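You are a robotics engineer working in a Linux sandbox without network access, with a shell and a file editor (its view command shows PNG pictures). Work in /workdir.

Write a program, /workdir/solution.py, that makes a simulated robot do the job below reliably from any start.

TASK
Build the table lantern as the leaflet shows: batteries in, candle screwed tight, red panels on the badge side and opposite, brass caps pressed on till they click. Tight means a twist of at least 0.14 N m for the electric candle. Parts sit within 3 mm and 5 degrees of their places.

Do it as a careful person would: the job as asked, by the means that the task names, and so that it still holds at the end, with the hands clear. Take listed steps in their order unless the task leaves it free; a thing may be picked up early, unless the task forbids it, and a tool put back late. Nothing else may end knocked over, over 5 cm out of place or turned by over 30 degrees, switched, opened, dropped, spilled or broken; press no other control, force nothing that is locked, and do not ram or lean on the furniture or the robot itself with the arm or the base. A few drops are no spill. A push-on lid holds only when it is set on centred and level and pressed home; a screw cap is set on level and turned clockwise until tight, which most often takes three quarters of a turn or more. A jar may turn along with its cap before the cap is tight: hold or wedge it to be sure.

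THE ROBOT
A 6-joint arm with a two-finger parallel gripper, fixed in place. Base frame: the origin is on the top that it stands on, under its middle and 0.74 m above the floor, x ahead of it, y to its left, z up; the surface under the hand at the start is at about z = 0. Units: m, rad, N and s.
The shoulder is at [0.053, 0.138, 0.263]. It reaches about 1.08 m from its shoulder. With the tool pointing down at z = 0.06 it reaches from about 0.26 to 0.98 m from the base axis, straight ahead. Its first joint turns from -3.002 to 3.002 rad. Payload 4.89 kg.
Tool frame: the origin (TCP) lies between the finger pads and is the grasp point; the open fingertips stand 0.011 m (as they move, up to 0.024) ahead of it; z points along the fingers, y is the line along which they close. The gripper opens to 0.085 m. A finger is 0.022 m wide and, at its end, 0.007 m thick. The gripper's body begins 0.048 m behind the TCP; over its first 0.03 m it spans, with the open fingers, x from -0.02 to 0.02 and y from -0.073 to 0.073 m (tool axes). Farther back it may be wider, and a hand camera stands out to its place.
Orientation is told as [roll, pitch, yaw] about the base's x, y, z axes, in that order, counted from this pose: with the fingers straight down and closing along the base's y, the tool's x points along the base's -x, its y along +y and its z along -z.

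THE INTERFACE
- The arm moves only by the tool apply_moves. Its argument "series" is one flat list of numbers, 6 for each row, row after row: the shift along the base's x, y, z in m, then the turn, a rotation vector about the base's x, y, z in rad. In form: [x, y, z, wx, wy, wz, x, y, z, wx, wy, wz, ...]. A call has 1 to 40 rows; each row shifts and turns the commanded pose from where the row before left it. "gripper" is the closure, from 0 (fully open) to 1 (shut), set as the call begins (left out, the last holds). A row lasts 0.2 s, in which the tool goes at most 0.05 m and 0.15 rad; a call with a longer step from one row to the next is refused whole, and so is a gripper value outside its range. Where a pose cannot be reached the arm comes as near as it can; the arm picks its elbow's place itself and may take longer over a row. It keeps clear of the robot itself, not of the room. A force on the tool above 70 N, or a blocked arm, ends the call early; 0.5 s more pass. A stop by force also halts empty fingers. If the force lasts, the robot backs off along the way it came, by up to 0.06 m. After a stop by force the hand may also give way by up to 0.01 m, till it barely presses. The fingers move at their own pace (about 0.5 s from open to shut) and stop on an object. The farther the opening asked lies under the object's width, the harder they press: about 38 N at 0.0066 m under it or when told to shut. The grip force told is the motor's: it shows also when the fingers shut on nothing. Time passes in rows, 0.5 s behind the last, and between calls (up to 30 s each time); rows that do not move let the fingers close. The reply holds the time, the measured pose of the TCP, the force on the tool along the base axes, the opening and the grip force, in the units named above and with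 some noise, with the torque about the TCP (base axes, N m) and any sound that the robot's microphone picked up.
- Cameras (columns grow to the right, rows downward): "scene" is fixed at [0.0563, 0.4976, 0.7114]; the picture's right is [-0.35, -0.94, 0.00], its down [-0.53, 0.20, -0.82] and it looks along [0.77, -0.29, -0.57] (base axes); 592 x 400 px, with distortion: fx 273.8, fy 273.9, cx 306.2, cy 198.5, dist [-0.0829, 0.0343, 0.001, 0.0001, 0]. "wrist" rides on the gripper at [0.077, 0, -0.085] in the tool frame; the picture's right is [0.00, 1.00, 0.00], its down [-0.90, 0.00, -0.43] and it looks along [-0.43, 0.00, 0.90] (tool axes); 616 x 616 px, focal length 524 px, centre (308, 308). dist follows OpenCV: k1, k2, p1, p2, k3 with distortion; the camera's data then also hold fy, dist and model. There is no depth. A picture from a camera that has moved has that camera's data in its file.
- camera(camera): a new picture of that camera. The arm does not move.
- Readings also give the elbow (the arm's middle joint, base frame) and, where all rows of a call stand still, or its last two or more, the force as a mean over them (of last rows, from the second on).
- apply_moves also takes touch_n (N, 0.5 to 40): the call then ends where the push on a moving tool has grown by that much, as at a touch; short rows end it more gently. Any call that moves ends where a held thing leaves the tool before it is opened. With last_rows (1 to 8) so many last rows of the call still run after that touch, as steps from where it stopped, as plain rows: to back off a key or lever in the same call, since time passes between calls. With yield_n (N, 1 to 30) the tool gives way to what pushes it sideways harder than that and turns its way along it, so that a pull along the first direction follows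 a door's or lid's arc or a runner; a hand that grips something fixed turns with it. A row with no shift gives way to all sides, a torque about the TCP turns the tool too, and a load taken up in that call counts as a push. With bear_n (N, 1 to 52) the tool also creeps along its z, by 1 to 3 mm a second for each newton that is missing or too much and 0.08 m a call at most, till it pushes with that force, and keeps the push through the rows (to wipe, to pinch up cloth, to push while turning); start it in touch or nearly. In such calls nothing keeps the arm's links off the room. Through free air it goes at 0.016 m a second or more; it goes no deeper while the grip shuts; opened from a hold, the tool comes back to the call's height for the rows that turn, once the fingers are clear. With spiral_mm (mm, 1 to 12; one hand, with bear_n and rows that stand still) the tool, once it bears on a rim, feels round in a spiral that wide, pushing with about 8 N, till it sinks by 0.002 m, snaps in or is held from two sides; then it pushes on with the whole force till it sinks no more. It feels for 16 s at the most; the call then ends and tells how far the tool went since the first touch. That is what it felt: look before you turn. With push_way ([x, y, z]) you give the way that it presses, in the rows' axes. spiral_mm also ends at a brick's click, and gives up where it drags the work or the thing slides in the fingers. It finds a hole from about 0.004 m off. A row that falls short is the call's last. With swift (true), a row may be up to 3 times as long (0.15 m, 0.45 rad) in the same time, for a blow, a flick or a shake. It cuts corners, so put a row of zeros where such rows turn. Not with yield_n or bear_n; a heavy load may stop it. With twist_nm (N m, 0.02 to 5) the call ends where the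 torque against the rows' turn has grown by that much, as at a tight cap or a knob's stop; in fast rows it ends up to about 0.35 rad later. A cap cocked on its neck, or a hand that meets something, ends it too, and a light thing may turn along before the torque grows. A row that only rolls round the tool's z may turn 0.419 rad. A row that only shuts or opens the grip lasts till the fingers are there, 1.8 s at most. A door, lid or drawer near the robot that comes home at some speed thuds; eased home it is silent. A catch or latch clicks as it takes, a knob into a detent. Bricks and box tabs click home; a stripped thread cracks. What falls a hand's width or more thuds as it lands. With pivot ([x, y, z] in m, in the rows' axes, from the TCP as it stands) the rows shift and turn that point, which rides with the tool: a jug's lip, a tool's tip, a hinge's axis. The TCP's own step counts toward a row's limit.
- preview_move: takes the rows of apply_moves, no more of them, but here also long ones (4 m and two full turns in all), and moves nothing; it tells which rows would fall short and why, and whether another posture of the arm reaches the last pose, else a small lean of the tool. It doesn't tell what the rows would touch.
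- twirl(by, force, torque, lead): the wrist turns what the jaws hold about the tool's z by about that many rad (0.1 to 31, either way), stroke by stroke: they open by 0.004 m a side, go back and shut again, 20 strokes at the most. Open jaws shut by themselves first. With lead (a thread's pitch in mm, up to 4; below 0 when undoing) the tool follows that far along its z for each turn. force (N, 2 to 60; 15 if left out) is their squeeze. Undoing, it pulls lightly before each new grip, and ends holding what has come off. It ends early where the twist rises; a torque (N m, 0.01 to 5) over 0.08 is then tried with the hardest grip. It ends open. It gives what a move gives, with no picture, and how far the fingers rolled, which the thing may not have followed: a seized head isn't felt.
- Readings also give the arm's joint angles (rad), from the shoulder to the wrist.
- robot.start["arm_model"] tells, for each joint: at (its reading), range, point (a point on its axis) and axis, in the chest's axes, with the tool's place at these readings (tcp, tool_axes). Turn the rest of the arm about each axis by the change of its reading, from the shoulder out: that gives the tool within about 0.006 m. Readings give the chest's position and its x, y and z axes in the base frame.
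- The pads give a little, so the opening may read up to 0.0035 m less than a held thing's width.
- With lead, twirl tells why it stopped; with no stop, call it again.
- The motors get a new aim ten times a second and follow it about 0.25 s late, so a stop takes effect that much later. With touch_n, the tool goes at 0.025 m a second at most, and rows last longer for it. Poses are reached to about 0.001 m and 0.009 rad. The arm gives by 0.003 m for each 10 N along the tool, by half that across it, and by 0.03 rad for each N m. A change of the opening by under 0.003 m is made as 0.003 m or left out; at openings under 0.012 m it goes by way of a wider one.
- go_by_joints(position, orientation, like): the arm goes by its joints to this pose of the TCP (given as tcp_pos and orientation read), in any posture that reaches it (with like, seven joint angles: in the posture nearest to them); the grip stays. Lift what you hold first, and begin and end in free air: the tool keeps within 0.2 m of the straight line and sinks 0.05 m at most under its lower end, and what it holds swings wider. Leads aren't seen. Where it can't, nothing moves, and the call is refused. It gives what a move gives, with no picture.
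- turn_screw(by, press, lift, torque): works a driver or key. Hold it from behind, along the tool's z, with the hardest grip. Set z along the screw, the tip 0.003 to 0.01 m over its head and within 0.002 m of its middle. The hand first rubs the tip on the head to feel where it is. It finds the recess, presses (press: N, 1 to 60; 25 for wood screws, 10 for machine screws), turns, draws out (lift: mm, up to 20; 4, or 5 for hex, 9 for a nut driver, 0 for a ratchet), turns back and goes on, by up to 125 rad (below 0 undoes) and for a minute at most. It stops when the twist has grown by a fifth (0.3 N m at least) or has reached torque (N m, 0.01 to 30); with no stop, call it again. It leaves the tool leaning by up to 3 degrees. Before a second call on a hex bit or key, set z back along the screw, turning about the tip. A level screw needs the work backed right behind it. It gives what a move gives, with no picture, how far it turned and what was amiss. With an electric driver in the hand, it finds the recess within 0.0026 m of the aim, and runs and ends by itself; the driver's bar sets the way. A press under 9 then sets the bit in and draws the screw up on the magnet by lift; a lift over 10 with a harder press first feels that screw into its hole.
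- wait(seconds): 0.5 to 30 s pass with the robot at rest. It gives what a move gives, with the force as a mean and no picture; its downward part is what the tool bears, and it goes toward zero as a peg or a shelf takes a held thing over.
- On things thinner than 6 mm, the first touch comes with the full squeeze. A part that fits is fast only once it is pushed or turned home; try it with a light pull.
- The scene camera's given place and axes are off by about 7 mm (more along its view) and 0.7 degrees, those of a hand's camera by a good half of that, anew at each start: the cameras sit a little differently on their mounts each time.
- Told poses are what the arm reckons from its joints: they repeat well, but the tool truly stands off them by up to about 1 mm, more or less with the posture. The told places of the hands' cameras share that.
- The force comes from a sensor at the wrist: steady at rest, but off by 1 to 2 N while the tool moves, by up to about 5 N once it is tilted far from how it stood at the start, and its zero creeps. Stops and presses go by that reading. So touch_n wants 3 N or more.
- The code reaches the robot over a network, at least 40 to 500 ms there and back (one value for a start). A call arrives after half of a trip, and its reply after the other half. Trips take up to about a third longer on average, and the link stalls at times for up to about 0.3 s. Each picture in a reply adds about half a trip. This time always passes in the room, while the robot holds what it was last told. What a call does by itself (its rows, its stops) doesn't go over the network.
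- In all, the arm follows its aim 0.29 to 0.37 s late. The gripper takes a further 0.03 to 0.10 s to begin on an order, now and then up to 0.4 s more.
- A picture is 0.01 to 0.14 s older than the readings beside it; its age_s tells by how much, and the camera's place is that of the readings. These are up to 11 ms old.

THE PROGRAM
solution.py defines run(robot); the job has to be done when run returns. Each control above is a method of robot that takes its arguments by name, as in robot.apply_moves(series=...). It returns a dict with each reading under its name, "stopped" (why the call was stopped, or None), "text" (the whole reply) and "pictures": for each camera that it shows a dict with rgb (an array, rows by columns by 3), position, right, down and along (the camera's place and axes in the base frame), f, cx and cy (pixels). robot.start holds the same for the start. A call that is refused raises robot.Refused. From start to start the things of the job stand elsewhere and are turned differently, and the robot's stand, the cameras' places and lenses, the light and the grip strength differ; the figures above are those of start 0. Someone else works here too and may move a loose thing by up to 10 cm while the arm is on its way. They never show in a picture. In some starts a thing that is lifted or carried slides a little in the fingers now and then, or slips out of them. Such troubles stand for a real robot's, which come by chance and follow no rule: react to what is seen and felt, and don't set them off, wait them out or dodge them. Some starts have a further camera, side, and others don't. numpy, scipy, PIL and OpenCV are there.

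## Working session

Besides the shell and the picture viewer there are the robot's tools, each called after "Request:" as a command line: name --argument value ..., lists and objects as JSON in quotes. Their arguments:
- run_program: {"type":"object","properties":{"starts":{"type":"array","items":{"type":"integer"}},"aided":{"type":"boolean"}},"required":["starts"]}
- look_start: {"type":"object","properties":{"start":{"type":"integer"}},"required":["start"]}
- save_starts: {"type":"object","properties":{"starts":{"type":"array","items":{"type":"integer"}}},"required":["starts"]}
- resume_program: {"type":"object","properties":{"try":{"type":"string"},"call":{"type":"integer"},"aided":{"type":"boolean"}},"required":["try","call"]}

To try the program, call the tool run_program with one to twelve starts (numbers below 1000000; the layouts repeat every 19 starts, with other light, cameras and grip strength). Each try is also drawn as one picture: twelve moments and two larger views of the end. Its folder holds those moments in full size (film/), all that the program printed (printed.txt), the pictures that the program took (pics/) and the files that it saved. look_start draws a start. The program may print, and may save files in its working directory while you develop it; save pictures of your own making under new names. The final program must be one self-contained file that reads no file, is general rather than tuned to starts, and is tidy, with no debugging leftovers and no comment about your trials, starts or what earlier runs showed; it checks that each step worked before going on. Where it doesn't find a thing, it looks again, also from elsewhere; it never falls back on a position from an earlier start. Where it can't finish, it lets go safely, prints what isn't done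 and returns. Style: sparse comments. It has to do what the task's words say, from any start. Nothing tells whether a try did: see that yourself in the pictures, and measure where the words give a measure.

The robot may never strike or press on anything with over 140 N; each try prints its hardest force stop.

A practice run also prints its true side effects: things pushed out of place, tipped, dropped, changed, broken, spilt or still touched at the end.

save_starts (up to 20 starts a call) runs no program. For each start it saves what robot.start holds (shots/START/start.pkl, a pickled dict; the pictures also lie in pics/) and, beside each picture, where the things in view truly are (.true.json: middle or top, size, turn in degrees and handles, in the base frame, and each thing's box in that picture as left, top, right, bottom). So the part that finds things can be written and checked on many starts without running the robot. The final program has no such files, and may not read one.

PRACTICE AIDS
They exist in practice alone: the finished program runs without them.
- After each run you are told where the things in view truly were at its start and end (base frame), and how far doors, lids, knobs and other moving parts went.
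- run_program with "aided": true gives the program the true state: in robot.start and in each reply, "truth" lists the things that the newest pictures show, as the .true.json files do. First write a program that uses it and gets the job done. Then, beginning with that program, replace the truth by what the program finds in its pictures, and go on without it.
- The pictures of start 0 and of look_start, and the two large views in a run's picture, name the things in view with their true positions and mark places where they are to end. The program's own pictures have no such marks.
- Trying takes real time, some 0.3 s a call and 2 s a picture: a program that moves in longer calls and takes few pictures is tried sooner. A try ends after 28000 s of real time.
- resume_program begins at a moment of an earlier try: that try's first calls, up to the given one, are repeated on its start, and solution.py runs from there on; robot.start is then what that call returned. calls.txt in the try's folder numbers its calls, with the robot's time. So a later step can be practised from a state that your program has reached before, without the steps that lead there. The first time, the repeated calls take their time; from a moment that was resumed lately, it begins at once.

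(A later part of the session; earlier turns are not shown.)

```bash
cd /workdir && wc -l src/* && cat src/i_finder.py
```

```text
   216 src/a_geom.py
   137 src/b_parts.py
   273 src/c_vision.py
   418 src/d_scene.py
   293 src/e_arm.py
    84 src/f_worker.py
   299 src/g_grips.py
    54 src/h_seats.py
   252 src/i_finder.py
   295 src/j_handler.py
   159 src/k_job.py
  2480 total


# ---------------------------------------------------------------- keeping track of things

class Finder(Worker):
    def __init__(self, robot):
        super().__init__(robot)
        self.base, self.base_moved, self.base_checked = None, False, False
        self.last_seen, self.surveys = {}, 0

    @property
    def seated(self):
        return [t for t in self.scene.things if t.seat]

    def free_seats(self, kind=None):
        taken = [t.seat for t in self.seated]
        return [seat for seat in SEATS if seat not in taken and kind in (None, seat.kind)]

    def fresh_survey(self):
        """Views of the whole table. A swing to the right brings the shoulder forward, so the leaflet is sought first."""
        offset, views, unsure = (0.0, 0.15, -0.15)[self.surveys % 3], [], not self.scene.all("leaflet")
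        self.surveys += 1
        self.withdraw()
        for arcs in SURVEY:
            if views and not self.lens.cast.any():
                self.lens.cast = table_colour(views)
            if views and unsure:
                self.scene.find_leaflet(Plan(views, *WORK_AREA))
            views += self.survey(arcs, offset)
        if not views:
            raise Blocked("no place to look from")
        return views

    def look_round(self):
        self.lens.error = np.eye(4)
        views = self.fresh_survey()
        self.base = self.scene.find_base(Plan(views, *WORK_AREA), self.lens)
        if self.base is None:
            raise Trouble("the lantern's base is not to be seen")
        self.find_large_things(Plan(views, *WORK_AREA))
        if not self.scene.all("leaflet") and self.surveys < 3:
            raise Trouble("the leaflet is not to be seen")
        return views

    def find_parts(self, views):
        views += self.calibrate(views)
        plan = Plan(views, *WORK_AREA)
        self.find_large_things(plan)
        for kind in ("frame", "holder"):
            self.scene.add_found(kind, self.scene.find_flat(kind, plan), 1)
        for kind in ("candle", "battery", "cap"):
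            self.follow_hints(kind, views)
        log('\n' + '\n'.join('  ' + t.kind + ' ' + desc(t.pose) for t in self.scene.things))  # DEV
        turned_right = facing_badge(self.base.pose, views, self.scene.but(self.base))
        if turned_right is None or not all(self.scene.all(kind) for kind in RACKS):
            raise Trouble("the badge or a rack is not to be seen")
        self.base.pose, self.base_moved = turned_right, False
        for part in self.scene.all("post") + self.scene.all("panel"):
            views += self.read_marks(part, views)

    def find_large_things(self, plan):
        scene = self.scene
        scene.things, scene.table.z = [self.base] + scene.all("leaflet"), self.base.pose[2, 3]
        scene.find_leaflet(plan)
        for kind in RACKS:
            scene.find_rack(kind, plan)
        scene.table.find_outline(plan.views, scene.things)

    def calibrate(self, views):
        """Learns the table's height and colour and the camera's mounting from views round the base."""
        base, others, close = self.base, self.scene.but(self.base), []
        top = carry(base.pose, base.shape.edges[::8, 0])
        for _ in range(4):
            close.append(self.look(top, 0.27, close, [base]))
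        for reach in (0.012, 0.003):
            base.pose = fit(base.shape, base.pose, views + close, (0.01, 0.01, 0.01, 0, 0, 0.1), others,
                            reach=reach, lens=self.lens).pose
        for view in close:
            self.see_lantern(view)
        base.pose[2, 3] = self.scene.table.z = self.feel_height() - 0.035
        for reach in (0.005, 0.002):
            base.pose = fit(base.shape, base.pose, views + close, (0.01, 0.01, 0, 0.002, 0.002, 0.1), others,
                            reach=reach, lens=self.lens).pose
        log('felt base', desc(base.pose), self.lens.error[:3, 3] * 1e3, rotvec(self.lens.error[:3, :3]) * 1e3)  # DEV
        base.pose = level(*base.pose[:3, 3], heading(base.pose[:3, 0]))
        turn = np.linspace(0, 4 * PI, 120)
        ring = carry(base.pose, np.c_[np.cos(turn), np.sin(turn), 0 * turn] * np.linspace(0.12, 0.14, 120)[:, None])
        tints = tint_at(ring, views + close, self.scene.things)
        warmth = tints[:, 0] - tints[:, 2]
        self.lens.cast = self.lens.cast + np.median(tints[warmth < np.percentile(warmth, 60)], axis=0)
        return close

    def feel_height(self):
        """Touches the base's top with the shut fingers and returns its height."""
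        self.open_to(0)
        spots = [carry(self.base.pose, (0.033 * a, 0.033 * b, 0.035)) for a, b in CORNERS]
        poses = [pose(spot + (fingertip(0) + 0.012) * EZ, rot(EZ * yaw) @ DOWN)
                 for spot in spots for yaw in np.arange(8) * PI / 4]
        above = max(poses, key=self.space(self.base).gap)
        self.go(shifted(above, 0.04 * EZ))
        self.see_lantern(self.snap())
        touched = self.arm.through((above, 0.005), (shifted(above, -0.025 * EZ), 0.001), touch_n=4)
        height = self.arm.tool[2, 3] - fingertip(0)
        self.arm.fly(straight(self.arm.aim, shifted(above, 0.05 * EZ)))
        if not touched or abs(height - spots[0][2]) > 0.008:
            raise Trouble("the base is not where it was seen")
        return height

    def follow_hints(self, kind, views):
        """Adds the round things that these views hint at and that close looks from two sides bear out."""
        scene, visited, added = self.scene, [], []
        for hint in scene.find_round(kind, views):
            guess, close = Thing(kind, hint.pose), []
            if len(scene.all(kind)) == NEEDED[kind] or hint.score < CHANCE or len(visited) > 7:
                break
            if scene.room_for(guess) and all(np.linalg.norm(guess.centre - spot) > 0.04 for spot in visited):
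                visited.append(guess.centre)
                with contextlib.suppress(Blocked):
                    for _ in range(2):
                        close.append(self.look(carry(guess.pose, guess.shape.cloud), 0.25, close))
                fits = [f for f in scene.find_round(kind, close) if near(f.pose, hint.pose, 0.1, 4)] + [hint]
                added += scene.add_found(kind, fits, NEEDED[kind])
                log('  hint', kind, desc(hint.pose), hint.score, '->', fits[0].score, [desc(t.pose) for t in added[-1:]])  # DEV
        return added

    def read_marks(self, part, views):
        """Reads a panel's colour or where a post's grooves lie. Returns the closer views that this took."""
        closer = []
        while len(closer) < 6:
            if part.kind == "panel":
                reading = part.red = is_red(part.pose, views + closer, self.scene.things)
            else:
                reading = facing_grooves(part.pose, views + closer, self.scene.but(part), both=len(closer) < 3)
                part.pose = part.pose if reading is None else reading
            if reading is not None:
                log('  marks', part.kind, len(closer))  # DEV
                return closer
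            closer.append(self.look(part.centre[None] + 0.03 * EZ, 0.3, closer, [part]))
        self.forget(part)
        raise Trouble(f"the sides of a {part.kind} are not to be seen")

    def lantern_shape(self):
        back = inverse(self.base.pose)
        return Assembly([(t.shape, back @ t.pose) for t in [self.base] + self.seated])

    def move_lantern(self, T):
        change = level(*T[:2, 3], self.scene.z, heading(T[:3, 0])) @ inverse(self.base.pose)
        for thing in [self.base] + self.seated:
            thing.pose = change @ thing.pose

    def see_lantern(self, view):
        """The base's pose as this view shows it. A poor view will do only after a check from elsewhere."""
        found = fit(self.lantern_shape(), self.base.pose, [view], (0.002, 0.002, 0.0002, 0, 0, 0.01),
                    self.scene.but(self.base, *self.seated), reach=0.003)
        log('  lantern', diff(inverse(self.base.pose) @ found.pose), found.score, found.count)  # DEV
        if found.support > 1.5:
            return found.pose
        if self.base_checked:
            return self.base.pose
        self.base_moved = True
        raise Trouble("the lantern does not show where it was")

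    def find_lantern(self):
        base, views = self.base, []
        shape, others = self.lantern_shape(), self.scene.but(base, self.held, *self.seated)
        for _ in range(4):
            views.append(self.look(base.pose[None, :3, 3] + 0.1 * EZ, 0.38, views, [base] + self.seated))
            plan, fits = Plan(views, base.pose[:2, 3] - 0.3, base.pose[:2, 3] + 0.3), []
            for T in plan.matches(shape, level(0, 0, self.scene.z), PI / 2, 4) + [base.pose]:
                nearest = min((T @ turned(EZ, k * PI / 2) for k in range(4)), key=lambda P: apart(P, base.pose)[1])
                badged = facing_badge(nearest, views, others)
                fits.append(fit(shape, nearest if badged is None else badged, views, ON_TABLE, others, reach=0.006))
            best = max(fits, key=lambda f: f.score * (f.count > 100))
            log('find lantern', desc(best.pose), best.score, best.count)  # DEV
            if best.score > 0.42 and len(views) > 1:
                self.move_lantern(best.pose)
                self.base_moved, self.base_checked = False, True
                return
        raise Trouble("the lantern is not to be seen")

    def forget(self, thing):
        self.last_seen[thing.kind] = np.r_[thing.centre[:2], self.scene.z]
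        self.scene.things.remove(thing)

    def see_leaflet(self, leaflet):
        """Corrects the leaflet's pose after it has been moved."""
        views = []
        with contextlib.suppress(Blocked):
            for end in (-0.12, 0.12):
                views.append(self.look(carry(leaflet.pose, [(end, 0.12, 0.21)]), 0.3, (), [leaflet]))
        found = fit(leaflet.shape, leaflet.pose, views, ON_TABLE, self.scene.but(leaflet), reach=0.012)
        log('  seen', diff(inverse(leaflet.pose) @ found.pose), found.score, found.count)  # DEV
        if found.support > 1:
            leaflet.pose = found.pose

    def restock(self, kind):
        """Looks for a missing thing: round the spot where it was last, then all over the table."""
        spot, views = self.last_seen.pop(kind, None), []
        if kind == "leaflet":
            return self.scene.find_leaflet(Plan(self.fresh_survey(), *WORK_AREA))
        if spot is not None:
            around = spot + 0.06 * np.array([(a, b, 0.2) for a, b in CORNERS + ((0, 0),)])
            for _ in range(4):
                views.append(self.look(around, 0.3 + 1.2 * SHAPES[kind].radius, views))
                if len(views) > 1 and self.search(kind, views):
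                    return
        if not self.search(kind, views + self.fresh_survey()):
            raise Trouble(f"a {kind} is not to be found")

    def search(self, kind, views):
        """Adds missing things of this kind that show in their rack, in a seat or on the table."""
        scene, wanted, added = self.scene, NEEDED[kind], []
        fits = [(fit_racked(part, views, scene.things), None) for part in scene.empty_slots(kind)]
        for seat in self.free_seats(kind):
            fits.append((fit(SHAPES[kind], self.base.pose @ seat.pose, views, (0.0005, 0.0005, 0.002, 0, 0, 0),
                             scene.things, reach=0.003), seat))
        log('  slots', [(round(f.score, 2), f.count) for f, _ in fits])  # DEV
        for found, seat in sorted(fits, key=lambda pair: -pair[0].score):
            if found.score > 0.55 and found.count > 40 and len(scene.all(kind)) < wanted:
                added.append(Thing(kind, self.base.pose @ seat.pose if seat else found.pose))
                added[-1].seat = seat
                scene.things.append(added[-1])
        if kind in ROUND:
            added += self.follow_hints(kind, views)
        else:
            added += scene.add_found(kind, scene.find_flat(kind, Plan(views, *WORK_AREA)), wanted)
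        log('search', kind, [desc(t.pose) for t in added])  # DEV
        for part in added:
            if kind in ("post", "panel") and not part.seat:
                self.read_marks(part, views)
        return added

    def confirm(self, part, view):
        """Corrects the pose of a part that is about to be taken."""
        before, rest = part.pose, Scene(self.scene.but(part), self.scene.table)
        if part.racked:
            found = fit(part.shape, before, [view], (0.001, 0.001, 0.0003, 0.01, 0.003, 0.01), rest.things, before, 0.002)
        else:
            turn = 0 if part.kind in ROUND and part.upright else 0.1
            found = fit(part.shape, before, [view], (0.004, 0.004, 0, 0, 0, turn), rest.things)
        log('  confirm', diff(inverse(before) @ found.pose), found.score, found.count)  # DEV
        for rival in rest.find_round(part.kind, [view]) if part.kind in ROUND else ():
            other = Thing(part.kind, rival.pose)
            if rival.score > found.score + 0.1 and np.linalg.norm(other.centre - part.centre) < 0.04 and rest.room_for(other):
                log('  rival', desc(rival.pose), rival.score)  # DEV
                found = rival
        if found.score < 0.45:
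            self.forget(part)
            raise Trouble(f"the {part.kind} is not where it was")
        part.pose = found.pose
        if not near(before, part.pose, 0.007, 0.3):
            raise Trouble(f"the {part.kind} has shifted")
```

```bash
cd /workdir && cat src/j_handler.py
```

```text
# ---------------------------------------------------------------- handling things

class Handler(Finder):
    def __init__(self, robot):
        super().__init__(robot)
        self.held_width, self.tried = 0.0, []

    def planner(self, part):
        return Planner(part, self.scene.but(part), self.scene.table, self.tried)

    def close_on(self, tool, width):
        """Goes in from the standoff and shuts the fingers. Backs out again unless they meet that width."""
        arm, opening = self.arm, self.arm.width
        arm.through((backed(tool, STANDOFF - 0.01), 0.005), (backed(tool, 0.004), 0.005), (tool, 0.002), touch_n=6)
        if apart(arm.tool, tool)[0] < 0.003:
            arm.grip(0)
            log('  gripped', arm.width, diff(inverse(tool) @ arm.tool), arm.force, arm.reading['grasp_force'])  # DEV
            if abs(arm.width - width) < min(0.005, 0.5 * width):
                return True
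            arm.grip(opening)
        arm.line(backed(tool, STANDOFF), 0.01)
        return False

    def take(self, part, move):
        arm, grip = self.arm, move.grip
        log('TAKE', part.kind, desc(part.pose), move.cost, joints_for(move.start @ grip.tool))  # DEV
        part.pose = move.start
        self.tried.append(part.pose @ grip.tool)
        self.open_to(move.opening)
        self.go(backed(part.pose @ grip.tool, STANDOFF))
        self.confirm(part, self.snap())
        if self.space(part).gap(part.pose @ grip.tool) < -0.001:
            raise Trouble(f"no room for the fingers at the {part.kind}")
        if not self.close_on(part.pose @ grip.tool, grip.width):
            self.forget(part)
            raise Trouble(f"the fingers missed the {part.kind}")
        error = inverse(arm.tool) @ part.pose @ grip.tool
        self.held, self.held_width = part, arm.width
        self.hold = pose(error[:3, 3] * (1, 0, 1), rot(rotvec(error[:3, :3]) * EY)) @ inverse(grip.tool)
        arm.shift(0.03 * part.way_up, 0.005)
        self.check_grip()

    @property
    def grip_lost(self):
        return self.arm.width < 0.5 * self.held_width

    def check_grip(self):
        if self.held and self.grip_lost:
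            part, self.held = self.held, None
            part.pose = self.arm.tool @ self.hold
            self.forget(part)
            raise Trouble(f"the {part.kind} slipped out of the fingers")

    def see_hold(self, view):
        """Corrects how the part sits in the fingers, also where a flat-sided one has slid between them."""
        part, tool, others = self.held, view.tool, self.scene.but(self.held)
        pads = backed(tool, 0.01 - fingertip(self.held_width))
        found = fit(part.shape, part.pose, [view], (0.001, 0.0005, 0.0003, 0.004, 0.02, 0.004), others, pads, 0.002)
        log('  hold', diff(inverse(pads) @ found.pose @ inverse(part.pose) @ pads), found.score, found.count)  # DEV
        if part.kind not in ROUND:
            swung = [shifted(pads @ turned(EY, a) @ inverse(pads) @ part.pose, -0.008 * EZ) for a in np.linspace(-0.3, 0.3, 31)]
            slid = max((fit(part.shape, T, [view], (0.001, 0.0005, 0.001, 0.004, 0.02, 0.004), others, pads, 0.002)
                        for T in likeliest(part.shape, swung, [view], others, 0.012, 0.001, [EZ])[:4]),
                       key=lambda f: f.support)
            if slid.support > found.support + 0.75:
                log('  SLID', diff(inverse(pads) @ slid.pose @ inverse(part.pose) @ pads), slid.score, slid.count)  # DEV
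                found = slid
        if found.score > 0.4:
            part.pose, self.hold = found.pose, inverse(tool) @ found.pose

    def release(self):
        arm = self.arm
        self.held, self.base_checked = None, False
        arm.grip(self.held_width + 0.008)
        arm.fly(straight(arm.aim, backed(arm.tool, RETREAT), 0.02))

    def over(self, goal, height):
        """The tool's pose with the held part this far over the goal."""
        return shifted(goal, height * EZ) @ inverse(self.hold)

    def height_over(self, goal):
        return (self.arm.tool @ self.hold - goal)[2, 3]

    def lower(self, goal, *stages):
        """Lowers the held part through these heights, each with its stride, until it meets something."""
        gentle = 6 if self.held.kind in ("panel", "strip") else 10
        self.arm.through(*[(self.over(goal, height), stride) for height, stride in stages], touch_n=gentle)
        log('  lower', diff(inverse(goal) @ self.arm.tool @ self.hold), self.arm.force)  # DEV

    def enter(self, goal, inside, feel_round):
        """Lowers the held part past the rim of its seat. Returns whether it got below that height."""
        self.lower(goal, (self.height_over(goal) - 0.002, 0.002), (inside - 0.007, 0.002))
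        if feel_round and self.height_over(goal) > inside:
            self.check_grip()
            self.arm.follow([self.arm.aim] * 2, bear_n=8, spiral_mm=3, push_way=[0.0, 0.0, -1.0])
            log('  spiral', diff(inverse(goal) @ self.arm.tool @ self.hold), self.arm.force)  # DEV
        return self.height_over(goal) < inside

    def bring_home(self, goal):
        """Takes a part that has entered its seat to the bottom. Returns whether it is deep enough to be let go."""
        kind = self.held.kind
        if kind != "battery" and self.height_over(goal) > 0.003 and not self.grip_lost:
            self.lower(goal, (0.002, 0.005), (-0.008, 0.002))
        if kind in ROUND and self.height_over(goal) > 0.003 and not self.grip_lost:
            self.push(self.over(goal, 0), 30 if kind == "battery" else 12, lambda: self.height_over(goal) < 0.001)
        return kind in ROUND or self.grip_lost or self.height_over(goal) < 0.007

    def push(self, target, limit, arrived):
        """Bears down by steps, steering against the arm's sideways give, until arrived() or the force limit."""
        arm, idle = self.arm, self.arm.force[2]
        for _ in range(80):
            if arrived() or arm.force[2] - idle > limit:
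                break
            if arm.shift(np.r_[0.6 * (target - arm.tool)[:2, 3], -0.0025]):
                break
            log('    push', (arm.tool - target)[:3, 3] * 1e3, arm.force)  # DEV
        done = arrived()
        arm.line(arm.tool, 0.005)
        return done

    def aim_at(self, place, height):
        """Hovers over a place on the lantern until a picture agrees, and returns that place as seen."""
        for _ in range(3):
            self.arm.line(self.over(self.base.pose @ place, height), 0.005, touch_n=6)
            self.check_grip()
            view = self.snap()
            self.see_hold(view.without_load())
            seen = self.see_lantern(view)
            self.move_lantern(seen)
            if near(self.held.pose, shifted(seen @ place, height * EZ), 0.004, 0.04):
                break
        return seen @ place

    def insert(self, seats):
        """Puts the held part into one of these seats, or down again if this grip won't do."""
        part = self.held
        entry, clear = ENTRY[part.kind], CLEAR[part.kind]
        _, k, goal = self.planner(part).putting([self.base.pose @ seat.pose for seat in seats], clear + HEADROOM,
                                                inverse(self.hold), self.held_width, 0.002)
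        if goal is None or abs(self.hold[1, 2]) > 0.1:
            self.set_down()
            raise Trouble(f"the {part.kind} has to be taken anew")
        place = inverse(self.base.pose) @ goal
        log('PUT', SEATS.index(seats[k]), joints_for(self.over(goal, 0)))  # DEV
        self.tried.append(self.over(goal, 0))
        self.go(self.over(goal, clear + HEADROOM))
        for attempt in range(3):
            again = attempt > 0 or part.kind == "candle"
            goal = self.aim_at(place, (entry if again else clear) + 0.006)
            self.arm.clicked = False
            if self.enter(goal, INSIDE[part.kind], again) and self.bring_home(goal):
                part.seat, part.pose = seats[k], self.base.pose @ place
                part.secured = part.kind not in ROUND and not self.grip_lost and abs(self.height_over(goal)) < 0.0015
                return self.release()
        self.arm.line(self.over(goal, clear + HEADROOM), 0.005)
        self.set_down()
        raise Trouble(f"the {part.kind} does not go into its seat")

    def set_down(self, place=None):
        """Lays the held part at this place, or else back in its rack or on a free spot."""
        part, planner = self.held, self.planner(self.held)
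        slots = [slot.pose for slot in Scene(planner.others, planner.table).empty_slots(part.kind)]
        places = [place] if place is not None else slots + planner.resting_places()
        _, k, goal = planner.putting(places, 0.03, inverse(self.hold), self.held_width, 0.002)
        if goal is None:
            raise Trouble(f"nowhere to put the {part.kind} down")
        log('DOWN', desc(goal))  # DEV
        self.tried.append(self.over(goal, 0))
        self.go(self.over(goal, 0.03))
        self.check_grip()
        if place is None and k < len(slots) and not self.enter(goal, 0.006, True):
            self.arm.line(self.over(goal, 0.03), 0.005)
            raise Trouble(f"the {part.kind} does not go back into its rack")
        self.arm.through((self.over(goal, min(0.005, self.height_over(goal))), 0.005), (self.over(goal, -0.002), 0.001), touch_n=4)
        part.pose = goal
        self.release()

    def press(self, part):
        """Pushes a seated part home with the shut fingers."""
        arm = self.arm
        self.open_to(0)
        ridge = np.linspace(-0.015, 0.015, 31) if part.kind in ("panel", "strip", "frame") else np.zeros(1)
        top = carry(part.seat.pose, ridge[:, None] * EX + part.shape.bounds[1][2] * EZ)
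        spot, space = carry(self.base.pose, top.mean(0)), self.space(part)
        rise = max(INSIDE[part.kind] + 0.008, HEADROOM) * EZ
        for lean in (0, 0.12, 0.24, 0.36):
            axes = rot(EZ * bearing(spot)) @ rot(-EY * lean)
            poses = [backed(pose(spot - 0.009 * EZ, axes @ rot(EZ * yaw) @ DOWN), fingertip(0) + 0.009)
                     for yaw in np.arange(12) * PI / 6]
            costs = [awkwardness(space, T, shifted(T, rise)) + 0.05 * apart(T, arm.aim)[1] for T in poses]
            if min(costs) < np.inf:
                break
        else:
            raise Trouble(f"no way to press on the {part.kind}")
        touching = inverse(self.base.pose) @ poses[np.argmin(costs)]
        self.go(shifted(self.base.pose @ touching, rise))
        self.move_lantern(self.see_lantern(self.snap()))
        touching = self.base.pose @ touching

        def proud():
            ahead = carry(inverse(arm.tool) @ self.base.pose, top)
            return ahead[np.all(np.abs(ahead[:, :2]) < (0.011, 0.007), axis=1), 2].min(initial=1) - fingertip(0)

        def home():
            return arm.clicked and proud() < 0.0016 if part.kind == "cap" else proud() < 0.001

        arm.through((shifted(touching, 0.015 * EZ), 0.004), (shifted(touching, -0.008 * EZ), 0.0015), touch_n=4)
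        log('PRESS', part.kind, lean, proud() * 1e3)  # DEV
        present = proud() > -0.004
        done = present and (home() or self.push(touching, 50 if part.kind in ROUND else 12, home) or proud() < 0.0012)
        log('  pressed', done, proud() * 1e3)  # DEV
        arm.fly(straight(arm.aim, shifted(touching, rise), 0.01))
        if not present:
            self.forget(part)
        if not done:
            raise Trouble(f"the {part.kind} is not home")

    def screw(self, candle):
        """Turns the candle clockwise, stroke by stroke, until it holds the twist."""
        arm, grip, opening = self.arm, grips(candle)[0], 0.064
        self.open_to(opening)

        def stroke():
            space, spot = self.space(candle), carry(candle.pose, grip.tool[:3, 3])
            poses = [pose(spot, rot(-EZ * a) @ DOWN) for a in np.arange(52) * PI / 13]
            runs = [list(run) for free, run in itertools.groupby(poses, lambda T: space.gap(T) > 0.004) if free]
            if not runs or max(map(len, runs)) < 3:
                raise Trouble("no room to turn the candle")
            return max(runs, key=len)

        self.go(backed(stroke()[0], STANDOFF))
        self.move_lantern(self.see_lantern(self.snap()))
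        way, total, twist = stroke(), 0.0, 0.0
        idle = arm.twist
        if not self.close_on(way[0], grip.width):
            self.forget(candle)
            raise Trouble("the candle is not on its socket")
        while True:
            start = arm.reading["joint angles"][-1]
            sinking = [shifted(T, -THREAD_PITCH * k / 26 * EZ) for k, T in enumerate(way)]
            if arm.follow(sinking[1:], twist_nm=0.1):
                while twist < TIGHT and joints_for(way[-1])[5] - arm.reading["joint angles"][-1] > 0.07:
                    arm.follow([arm.aim @ turned(EZ, 0.06)])
                    twist = arm.twist - idle
                    log('  twist', total + arm.reading["joint angles"][-1] - start, twist)  # DEV
            total += arm.reading["joint angles"][-1] - start
            log('SCREW', total, arm.twist - idle, arm.force)  # DEV
            arm.grip(opening)
            if twist >= TIGHT or total > 8 * PI:
                break
            way = [shifted(T, (sinking[-1] - way[-1])[:3, 3]) for T in way]
            arm.fly(way[::-1])
            idle = arm.twist
            arm.grip(0)
        arm.fly(straight(arm.aim, backed(arm.aim, STANDOFF), 0.02))
        candle.pose = self.base.pose @ pose(0.0355 * EZ)
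        if twist < TIGHT:
            raise Trouble("the candle does not tighten")

    def slide(self, thing, T):
        """Draws the base or the leaflet over the table to this pose."""
        T = level(*T[:2, 3], thing.pose[2, 3], heading(T[:3, 0]))
        arm, move = self.arm, self.planner(thing).slide(T)
        if move is None:
            raise Trouble(f"no way to move the {thing.kind}")
        log('SLIDE', thing.kind, desc(thing.pose), desc(T))  # DEV
        self.tried.append(thing.pose @ move.grip.tool)
        self.open_to(move.opening)
        self.go(backed(thing.pose @ move.grip.tool, STANDOFF))
        if thing is self.base:
            self.move_lantern(self.see_lantern(self.snap()))
        if not self.close_on(thing.pose @ move.grip.tool, move.grip.width):
            if thing is not self.base:
                self.forget(thing)
            raise Trouble(f"the fingers missed the {thing.kind}")
        hold = inverse(arm.tool) @ thing.pose
        stopped = arm.line(T @ inverse(thing.pose) @ arm.aim, 0.004, touch_n=25 if thing is self.base else 8)
        reached = arm.tool @ hold
        thing.pose = level(*reached[:2, 3], self.scene.z, heading(reached[:3, 0]))
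        log('  slid', desc(thing.pose), arm.force)  # DEV
        arm.grip(move.opening)
        arm.fly(straight(arm.aim, backed(arm.tool, RETREAT), 0.02))
        if thing is not self.base:
            self.see_leaflet(thing)
        if stopped:
            raise Trouble(f"the {thing.kind} met something")

    def get_clear(self):
        """Backs the hand out of a tight spot after a step has failed."""
        arm, space = self.arm, self.space()
        if space.gap(arm.tool) < 0.003 or np.linalg.norm(arm.force) > 10:
            ways = [shifted(arm.tool, 0.04 * EZ)] + ([] if self.held else [backed(arm.tool, 0.04)])
            arm.line(max(ways, key=space.gap), 0.005, touch_n=20)
```

```bash
cd /workdir && cat src/k_job.py
```

```text
# ---------------------------------------------------------------- the job

class Builder(Handler):
    def __init__(self, robot):
        super().__init__(robot)
        self.chores = [self.take_stock, self.place_base, self.clear_caps]
        self.leaflet_due, self.unsettled = {}, False

    def seats_for(self, part):
        """The empty seats that suit a part, the farthest first."""
        return sorted((seat for seat in self.free_seats(part.kind) if seat.red == part.red),
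                      key=lambda seat: -np.hypot(*(self.base.pose @ seat.pose)[:2, 3]))

    def goals(self, part):
        return [self.base.pose @ seat.pose for seat in self.seats_for(part)], CLEAR[part.kind] + HEADROOM

    def take_stock(self):
        views = self.look_round()
        for leaflet in self.scene.all("leaflet"):
            if shoulder_gap(leaflet) < 0.011:
                self.nudge(leaflet)
                views = self.look_round()
        self.find_parts(views)

    def nudge(self, leaflet):
        """Draws the leaflet just out of the circle that the arm's shoulder sweeps."""
        steps = itertools.product(np.arange(-10, 11) * 0.01, np.arange(-3, 4) * 0.006, np.arange(-3, 4) * 0.04)
        for T in slides(leaflet, steps, self.scene.but(leaflet), self.scene.table,
                        lambda P: shoulder_gap(Thing("leaflet", P)) > 0.02):
            if self.planner(leaflet).slide(T):
                if not near(T, leaflet.pose, 0.015, 0.1):
                    self.leaflet_due.setdefault(None, leaflet.pose)
                return self.slide(leaflet, T)

    def place_base(self):
        T = roomy_place(self.base, self.scene.but(self.base), self.scene.table)
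        if max(apart(T, self.base.pose)) > 0.005:
            self.slide(self.base, T)
            self.base_moved = True

    def clear_caps(self):
        """Moves away caps that the finished lantern would shut in."""
        walls = lantern(self.base.pose, "post", "panel", "strip", "frame")
        staying = [t for t in self.scene.things if t.kind not in NEEDED] + walls
        for cap in self.scene.all("cap"):
            if not Planner(cap, staying, self.scene.table).can_take():
                place, move = self.planner(cap).detour(*self.goals(cap), walls)
                if move:
                    self.take(cap, move)
                    self.set_down(place)

    def fetch(self, kind):
        """Takes a part of this kind, or else brings one nearer to being taken."""
        parts = sorted((t for t in self.scene.all(kind) if not t.seat), key=lambda t: -np.hypot(*t.pose[:2, 3]))
        for part in parts:
            move = self.planner(part).move(part.pose, *self.goals(part))
            if move:
                return self.take(part, move)
        for part in parts:
            place, move = self.planner(part).detour(*self.goals(part))
            if move:
                self.take(part, move)
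                return self.set_down(place)
        for part, leaflet in itertools.product(parts, self.scene.all("leaflet")):
            T = self.planner(part).leaflet_aside(leaflet, *self.goals(part))
            if T is not None:
                self.leaflet_due.setdefault(None if kind in ("frame", "cap") else "frame", leaflet.pose)
                return self.slide(leaflet, T)
        raise Trouble(f"no {kind} can be reached")

    def return_leaflet(self, stage):
        """Puts the leaflet where it is due once this kind of part is next, or at the end for None."""
        self.slide(self.scene.all("leaflet")[0], self.leaflet_due[stage])
        del self.leaflet_due[stage]

    def secure(self, part):
        """Screws or presses a seated part home."""
        if part.kind == "candle":
            self.screw(part)
        else:
            self.press(part)
        part.secured = True

    def step(self):
        """Does the next thing that the job needs. Returns False once nothing is left."""
        loose = [t for t in self.seated if not t.secured]
        kind = next((seat.kind for seat in self.free_seats()), None)
        if self.base_moved and self.take_stock not in self.chores:
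            self.find_lantern()
        elif self.held and self.held.kind == kind:
            self.insert(self.seats_for(self.held))
        elif self.held:
            self.set_down()
        elif self.last_seen:
            self.restock(next(iter(self.last_seen)))
        elif self.chores:
            self.chores[0]()
            self.chores.pop(0)
        elif loose:
            self.secure(loose[0])
        elif kind in self.leaflet_due:
            self.return_leaflet(kind)
        elif kind is None:
            return False
        elif len(self.scene.all(kind)) < NEEDED[kind]:
            self.restock(kind)
        else:
            self.fetch(kind)
        return True

    def attempt(self, action, *arguments):
        """The action's result, or True after printing why it failed."""
        try:
            return action(*arguments)
        except (Trouble, self.arm.robot.Refused) as trouble:
            print("setback:", trouble)
            log('SETBACK', trouble)  # DEV
            self.unsettled = True
            return True

    def recover(self):
        """Takes stock after a setback. Where the arm has touched something, the leaflet's place is in doubt."""
        self.attempt(self.check_grip)
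        self.attempt(self.get_clear)
        if self.arm.leant:
            self.attempt(self.withdraw)
            self.last_seen["leaflet"] = None
        self.unsettled = self.arm.leant = False

    def build(self):
        done = fruitless = 0
        while fruitless < PATIENCE and self.attempt(self.step):
            if self.unsettled or self.arm.leant:
                self.recover()
            fruitless += 1
            if sum(t.secured for t in self.seated) > done:
                done, fruitless, self.tried = done + 1, 0, []
            save(self)  # DEV

    def finish(self):
        if self.held:
            self.attempt(self.set_down)
        for stage in ("frame", None):
            if stage in self.leaflet_due and not self.held:
                self.attempt(self.return_leaflet, stage)
        self.attempt(self.withdraw)
        home = [t.seat for t in self.seated if t.secured]
        missing = collections.Counter(seat.kind for seat in SEATS if seat not in home)
        undone = [f"{count} x {kind} not fitted" for kind, count in missing.items()]
        undone += ["leaflet not put back"] * bool(self.leaflet_due)
        print("not done: " + ", ".join(undone) if undone else "the lantern is built")


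def run(robot):
    builder = Builder(robot)
    builder.build()
    builder.finish()
```

```bash
cd /workdir && cat src/g_grips.py
```

```text
# ---------------------------------------------------------------- choosing grips

ROUND = ("battery", "candle", "cap")
WIDTHS = {"battery": 14, "candle": 48, "cap": 18, "post": 18, "panel": 5, "strip": 5, "frame": 14, "base": 39, "leaflet": 3}
STANDOFF, RETREAT = 0.065, 0.05


class Grip:
    """The tool's pose in a part's frame, with the fingertips so many mm past a point of the part.

    With a skew the fingers meet a plate at that angle, and it settles between them as it is lifted.
    """

    def __init__(self, point, frame, tilt, width, depth, cost, skew=0.0):
        self.width, self.cost, self.skew = (width + 2 * depth * abs(np.tan(skew))) * MM, cost, skew
        self.tool, self.settled = (
            pose(np.array(point) * MM, rot(frame) @ rot(EX * a) @ rot(EY * tilt) @ DOWN) @ pose((depth * MM - fingertip(w)) * EZ)
            for a, w in ((skew, self.width), (0, width * MM)))


def both_ways(*values):
    return [s * v for v in values for s in (1, -1)]


def low_depth(tilt, radius):
    """How far slanted fingertips can go past the axis of a lying part before they meet the table."""
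    return (radius - 1.3 - 11 * abs(np.cos(tilt))) / abs(np.sin(tilt))


def grips(thing):
    kind, width, none = thing.kind, WIDTHS[thing.kind], np.zeros(3)
    tilts, slants = [0] + both_ways(0.2, 0.4, 0.6, 0.85), both_ways(0.8, 1.0, 1.2, 1.4, PI / 2, 1.9, 2.3)
    quarters = np.arange(4)[:, None] * PI / 2 * EZ
    if kind == "battery" and thing.upright:
        found = [Grip(41 * EZ, none, t, width, 12 - 8 * abs(t), abs(t)) for t in tilts]
    elif kind == "battery":
        found = [Grip(40 * EZ, none, t, width, low_depth(t, 7), abs(t - 0.9) / 2) for t in slants[2:]]
    elif kind == "candle" and thing.upright:
        found = [Grip(52 * EZ, none, t, width, 16, abs(t)) for t in tilts]
    elif kind == "candle":
        found = [Grip(44 * EZ, none, t, width, depth, abs(t - 0.7) / 3 + (14 - depth) / 20)
                 for t in both_ways(0.6) + slants for depth in (14, 4)]
    elif kind == "cap" and thing.upright:
        found = [Grip((2 + 11 * abs(np.sin(t))) * EZ, none, t, width, 0, abs(t)) for t in tilts]
    elif kind == "cap":
        found = [Grip((5.5 + 4.5 * abs(t) if abs(t) < 1.6 else 6) * EZ, none, t, width, low_depth(t, 9),
                      abs(abs(t) - 1.25) + 0.4 * (t < 0)) for t in slants]
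    elif kind == "post":
        found = [Grip(150 * EZ, q, t, width, 19, abs(t)) for q in quarters for t in tilts]
    elif kind == "base":
        found = [Grip(45 * EZ, k * PI / 4 * EZ, t, width, 7 - 10 * abs(t), abs(t)) for k in range(8) for t in tilts[:5]]
    elif kind == "leaflet":
        found = [Grip((aside, 149, 264), rotvec(rot(-EX * PI / 6) @ rot(q)), t, width, 22, abs(t) + abs(aside) / 100)
                 for q in quarters[::2] for t in tilts[:5] for aside in [0] + both_ways(60, 120)]
    else:
        height, depth = {"panel": (102, 10), "strip": (30, 8), "frame": (45, 14)}[kind]
        found = [Grip((aside, 0, height), q, t, width, depth, abs(t) + abs(aside) / 40)
                 for q in quarters[::2] for t in tilts for aside in (0, -18, 18)]
    return sorted(found, key=lambda grip: grip.cost)


def edge_grips(centre, axes, length, thickness, height):
    """Grips on the faces of a plate that lies in the x-z plane of these axes, from any of its edges."""
    found = []
    for k, half in itertools.product(range(4), (0, PI)):
        frame = axes @ rot(EY * k * PI / 2) @ rot(EZ * half)
        along, out = (height, length) if k % 2 else (length, height)
        for aside in [0] + both_ways(20, 38) * (along > 100):
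            edge, cost = centre + frame @ (aside, 0, out / 2), 1 + abs(aside) / 200
            found += [Grip(edge - 9 * frame[:, 2], rotvec(frame), t, thickness, 7, cost + abs(t) / 4)
                      for t in [0] + both_ways(0.4, 0.8, 1.05)]
            found += [Grip(edge - depth / np.cos(skew) * frame[:, 2], rotvec(frame), 0, thickness, depth,
                           cost + 2 * abs(skew) + 2 / depth, skew) for skew in both_ways(0.25, 0.5, 0.7) for depth in (7, 4)]
    return found


def rough_grips(thing):
    """Grips that won't do for seating a part but are good enough to put it down elsewhere."""
    kind, slants, found = thing.kind, both_ways(0.8, 1.0, 1.2, PI / 2, 1.9, 2.1, 2.3), []
    if kind == "cap" and not thing.upright:
        found = [Grip(9 * EZ, EX * yaw, t, 8.9 + 12.2 * abs(np.sin(yaw)) + 8.9 * np.cos(yaw), low_depth(t, 9), 2 + abs(np.cos(t)))
                 for yaw in [PI / 2] + both_ways(1.15, 0.75, 0.35) for t in slants]
    elif kind == "post" and thing.astray:
        for z, roll, t in itertools.product((36, 60, 85, 110, 135, 158), np.arange(16) * PI / 8, slants):
            width = 18 * (abs(np.cos(roll)) + abs(np.sin(roll)))
            found.append(Grip(z * EZ, roll * EZ, t, width, low_depth(t, 9), width / 9 + abs(z - 105) / 100))
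    elif kind == "panel" and thing.astray:
        found = edge_grips(56 * EZ, np.eye(3), 107, 5, 112)
    elif kind == "strip" and thing.astray:
        found = edge_grips(18.5 * EZ, np.eye(3), 107, 5, 37)
        for aside, roll, t in itertools.product([0] + both_ways(20, 42), [0] + both_ways(0.25, 0.5), slants):
            width, rise = 37 * np.cos(roll) + 5 * abs(np.sin(roll)), 18.5 * abs(np.sin(roll))
            found += [Grip((aside, 0, 18.5), EX * (a + roll), t, width, low_depth(t, max(rise + 1, 2.6)),
                           1.5 + abs(aside) / 100 + abs(np.cos(t)) + 3 * abs(roll)) for a in both_ways(PI / 2)]
    elif kind == "frame" and thing.astray:
        found = edge_grips(6 * EZ, rot(EX * PI / 2), 146, 12, 146)
        found += [Grip((aside, 60 * a, 6), q * EZ, t + PI / 2, 26, low_depth(t, 6), 1 + abs(np.cos(t)) / 2)
                  for aside in (0, -25, 25) for a in (-1, 1) for q in (0, PI) for t in slants]
    return sorted(found, key=lambda grip: grip.cost)


def likes(kind, T):
    """The poses in which a part looks and fits as in this one."""
    if kind in ROUND and abs(T[2, 2]) < 0.5:
        across = unit(np.cross(T[:3, 2], EZ))
        T = pose(T[:3, 3], np.c_[np.cross(across, T[:3, 2]), across, T[:3, 2]])
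        return [T @ turned(EZ, half + roll) for half in (0, PI) for roll in ((0, -0.3, 0.3) if kind == "candle" else (0,))]
    count = 24 if kind in ROUND else 1 if kind == "post" else 2
    return [T @ turned(EZ, 2 * PI * k / count) for k in range(count)]


def backed(T, distance):
    return shifted(T, -distance * T[:3, 2])


def awkwardness(space, T, *others):
    """Grows as the room between T and the other poses gets tight or the arm nears the ends of its reach."""
    gap = space.gap(T)
    for other in others:
        gap = min(gap, space.gap(T, other)) if gap > 0.0008 else gap
    if gap <= 0.0008:
        return np.inf
    q = joints_for(T)
    return 100 * max(0.006 - gap, 0) + np.maximum(0.25 - np.minimum(q - JOINT_LOW, JOINT_HIGH - q), 0).sum()


class Move:
    """A way to take a part: the grip, the part's pose as gripped and the opening to come with."""

    def __init__(self, cost, grip, start, opening):
        self.cost, self.grip, self.start, self.opening = cost, grip, start, opening


class Planner:
    """Chooses how to take a part so that it can also be put where it has to go."""

    def __init__(self, part, others, table, tried=()):
        self.part, self.others, self.table, self.floor, self.tried = part, others, table, table.z, tried
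        self.grips, self.rough = grips(part), rough_grips(part)
        self.taking_here = functools.cache(functools.partial(self.taking, part.pose))

    def wariness(self, tool):
        """A cost on tool poses that were tried in vain more than once."""
        return max(sum(near(tool, T, 0.01, 0.3) for T in self.tried) - 1, 0)

    def taking(self, T, grip):
        """The move that takes the part at T with this grip, or None."""
        kind, best = self.part.kind, Move(np.inf, grip, T, OPEN)
        if kind not in ROUND and (T @ grip.tool)[2, 2] > min((T @ grip.settled)[2, 2] + 1e-6, -0.2):
            return None
        for spare in (0.016, 0.009):
            space = Space(self.others + [Thing(kind, T)], self.floor, grip.width + spare)
            for P in likes(kind, T) if kind in ROUND else [T]:
                tool = P @ grip.tool
                cost = grip.cost + awkwardness(space, tool, backed(tool, STANDOFF)) + abs(tool[2, 1]) + self.wariness(tool)
                if cost < best.cost and joints_for(shifted(tool, 0.032 * Thing(kind, P).way_up)) is not None:
                    best = Move(cost, grip, P, space.width)
                if best.cost < grip.cost + 0.06:
                    return best
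        return best if best.cost < np.inf else None

    def can_take(self, more_grips=()):
        return any(self.taking_here(grip) for grip in [*self.grips, *more_grips])

    def putting(self, goals, rise, grip_tool, width, slack=0.0):
        """The cost of lowering the part by so much onto the best goal, that goal's index and the part's pose."""
        space, best = Space(self.others, self.floor, width + 0.008, slack=slack), (np.inf, None, None)
        for k, goal in enumerate(goals):
            for P in likes(self.part.kind, goal):
                tool = P @ grip_tool
                cost = awkwardness(space, tool, shifted(tool, rise * EZ), backed(tool, RETREAT)) + self.wariness(tool)
                if cost < best[0]:
                    best = (cost, k, P)
                if cost < 0.01:
                    return best
        return best

    def move(self, T, goals, rise, known=None, more_grips=()):
        """The best move from T to any of the goals, or None."""
        best, least, known = None, np.inf, {} if known is None else known
        taking = self.taking_here if T is self.part.pose else functools.partial(self.taking, T)
        for grip in [*self.grips, *more_grips]:
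            move = taking(grip) if grip.cost + known.get(grip, 0) < least else None
            if move and move.cost < least:
                if grip not in known:
                    known[grip] = self.putting(goals, rise, grip.settled, grip.width)[0]
                if move.cost + known[grip] < least:
                    least = move.cost + known[grip]
                    best = Move(least, grip, move.start, move.opening)
        return best

    def free_spots(self):
        """Roomy spots on the table, the best first."""
        spots = np.array([p for p in self.table.grid(0.02).reshape(-1, 3) if self.table.inset(p) > 0.08])
        low, high = (np.min([t.shape.distance(carry(inverse(t.pose), spots + h * EZ)) for t in self.others], axis=0)
                     for h in (0.01, 0.2))
        merit = 2 * np.minimum(low, 0.07) + np.minimum(high, 0.18) - 0.3 * np.abs(np.hypot(*spots[:, :2].T) - 0.68)
        chosen = []
        for k in np.argsort(-merit):
            if low[k] > self.part.shape.radius + 0.012 and all(np.linalg.norm(spots[k] - s) > 0.09 for s in chosen):
                chosen.append(spots[k])
        return chosen[:5]

    def laid_at(self, spot, rest):
        """The part's poses if it rested in this way at that spot."""
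        middle = carry(rest, np.mean(self.part.shape.bounds, axis=0))
        return [level(*spot, yaw) @ pose(-middle * (1, 1, 0)) @ rest for yaw in np.arange(12) * PI / 6]

    def resting_places(self):
        return [T for spot in self.free_spots() for rest in RESTS[self.part.kind] for T in self.laid_at(spot, rest)]

    def detour(self, goals, rise, coming=()):
        """A place from which the part can go to a goal once the coming things stand, and the move to that place.

        A fallen flat-sided part may first have to be brought into the open and stood up a quarter turn at a time.
        """
        part = self.part
        if not (part.kind in ROUND or part.astray) or not self.can_take(self.rough):
            return None, None
        rests = RESTS[part.kind]
        if part.kind in ROUND:
            rests = [min(rests, key=lambda T: abs(T[2, 2] - part.pose[2, 2]))]
        for stage, (_, alike) in enumerate(itertools.groupby(rests, lambda T: round(T[2, 2]))):
            resting, alike, known, places = copy.copy(part), list(alike), {}, []
            resting.pose = alike[0]
            later = Planner(resting, [*self.others, *coming], self.table)
            for spot, rest in itertools.product(later.free_spots(), alike):
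                onward = [later.move(T, goals, rise, known, later.rough if stage else ()) for T in self.laid_at(spot, rest)]
                for second in sorted(filter(None, onward), key=lambda move: move.cost):
                    first = self.move(part.pose, [second.start], 0.03, more_grips=self.rough)
                    if first:
                        return second.start, first
                    places.append(second.start)
            goals, rise = places[:24], 0.03
        as_it_lies = shifted(part.pose, -carry(part.pose, part.shape.cloud)[:, 2].min() * EZ)
        for T in [T for spot in self.free_spots() for T in self.laid_at(spot, as_it_lies)] if part.astray else ():
            first = self.move(part.pose, [T], 0.03, more_grips=self.rough)
            if first:
                return T, first
        return None, None

    def can_deliver(self, goals, rise):
        return bool(self.move(self.part.pose, goals, rise) or self.detour(goals, rise)[1])

    def slide(self, T, only=None):
        """The best move that slides the part over the table to this pose, or None."""
        best, least = None, np.inf
        for grip in only or self.grips:
            space, ends = Space(self.others, self.floor, grip.width + 0.024), (self.part.pose @ grip.tool, T @ grip.tool)
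            stations = [backed(ends[0], STANDOFF), *ends, backed(ends[1], STANDOFF)]
            if grip.cost < least and space.gap(*stations) > 0.004:
                cost = grip.cost + self.wariness(ends[0]) + 3 * max(-0.3 - joints_for(stations[0])[1], 0)
                if cost < least and all(self.clear_of_part(P, grip, space.width) for P in (self.part.pose, T)):
                    best, least = Move(cost, grip, self.part.pose, space.width), cost
        return best

    def clear_of_part(self, T, grip, opening):
        """Whether the arm can come to this grip on the part at T without meeting the part itself."""
        part, standoff = Thing(self.part.kind, T), backed(T @ grip.tool, STANDOFF)
        return (Space([part], self.floor, opening).gap(standoff, T @ grip.tool) > -0.008
                and shoulder_gap(part, joints_for(standoff)[0]) > 0.005)

    def leaflet_aside(self, leaflet, goals, rise):
        """The nearest place for the leaflet at which it no longer bars the way, or None."""
        part, rest = self.part, [t for t in self.others if t is not leaflet]
        without, mover = Planner(part, rest, self.table), Planner(leaflet, rest + [part], self.table)
        mover.grips = [grip for grip in mover.grips if mover.slide(leaflet.pose, [grip])]
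        if not without.can_deliver(goals, rise):
            return None
        moves = [move for move in (without.taking(part.pose, grip) for grip in self.grips + self.rough) if move][:12]
        bodies = np.array([body_balls(joints_for(m.start @ m.grip.tool), moves[0].opening, NO_LOAD) for m in moves])

        def makes_way(T):
            gaps = leaflet.shape.distance(carry(inverse(T), bodies[..., :3].reshape(-1, 3))) - bodies[..., 3].ravel()
            return gaps.reshape(len(moves), -1).min(1).max() > 0.015

        steps = itertools.product(np.arange(-15, 16) * 0.03, np.arange(-12, 7) * 0.02, np.arange(-4, 5) * 0.12)
        for T in itertools.islice(slides(leaflet, steps, rest + [part], self.table, makes_way), 60):
            if mover.slide(T) and Planner(part, rest + [Thing("leaflet", T)], self.table).can_deliver(goals, rise):
                return T
        return None


def slides(thing, steps, others, table, suits):
    """The suitable poses, the nearest first, that a thing can slide to by these shifts and turns in its own frame."""
    points = np.concatenate([carry(t.pose, t.shape.cloud) for t in others])
    inset = min(table.inset(thing.centre) - 0.01, 0.09)

    def room(T):
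        return thing.shape.distance(carry(inverse(T), points)).min()

    need = min(room(thing.pose) - 0.001, 0.008)
    for x, y, yaw in sorted(steps, key=lambda s: np.linalg.norm(np.multiply(s, (1, 1, 0.5 * thing.shape.radius)))):
        T = thing.pose @ level(x, y, 0, yaw)
        if (table.inset(Thing(thing.kind, T).centre) > inset and room(T) > need and suits(T)
                and all(room(S) > need for S in straight(thing.pose, T, 0.012))):
            yield T
```

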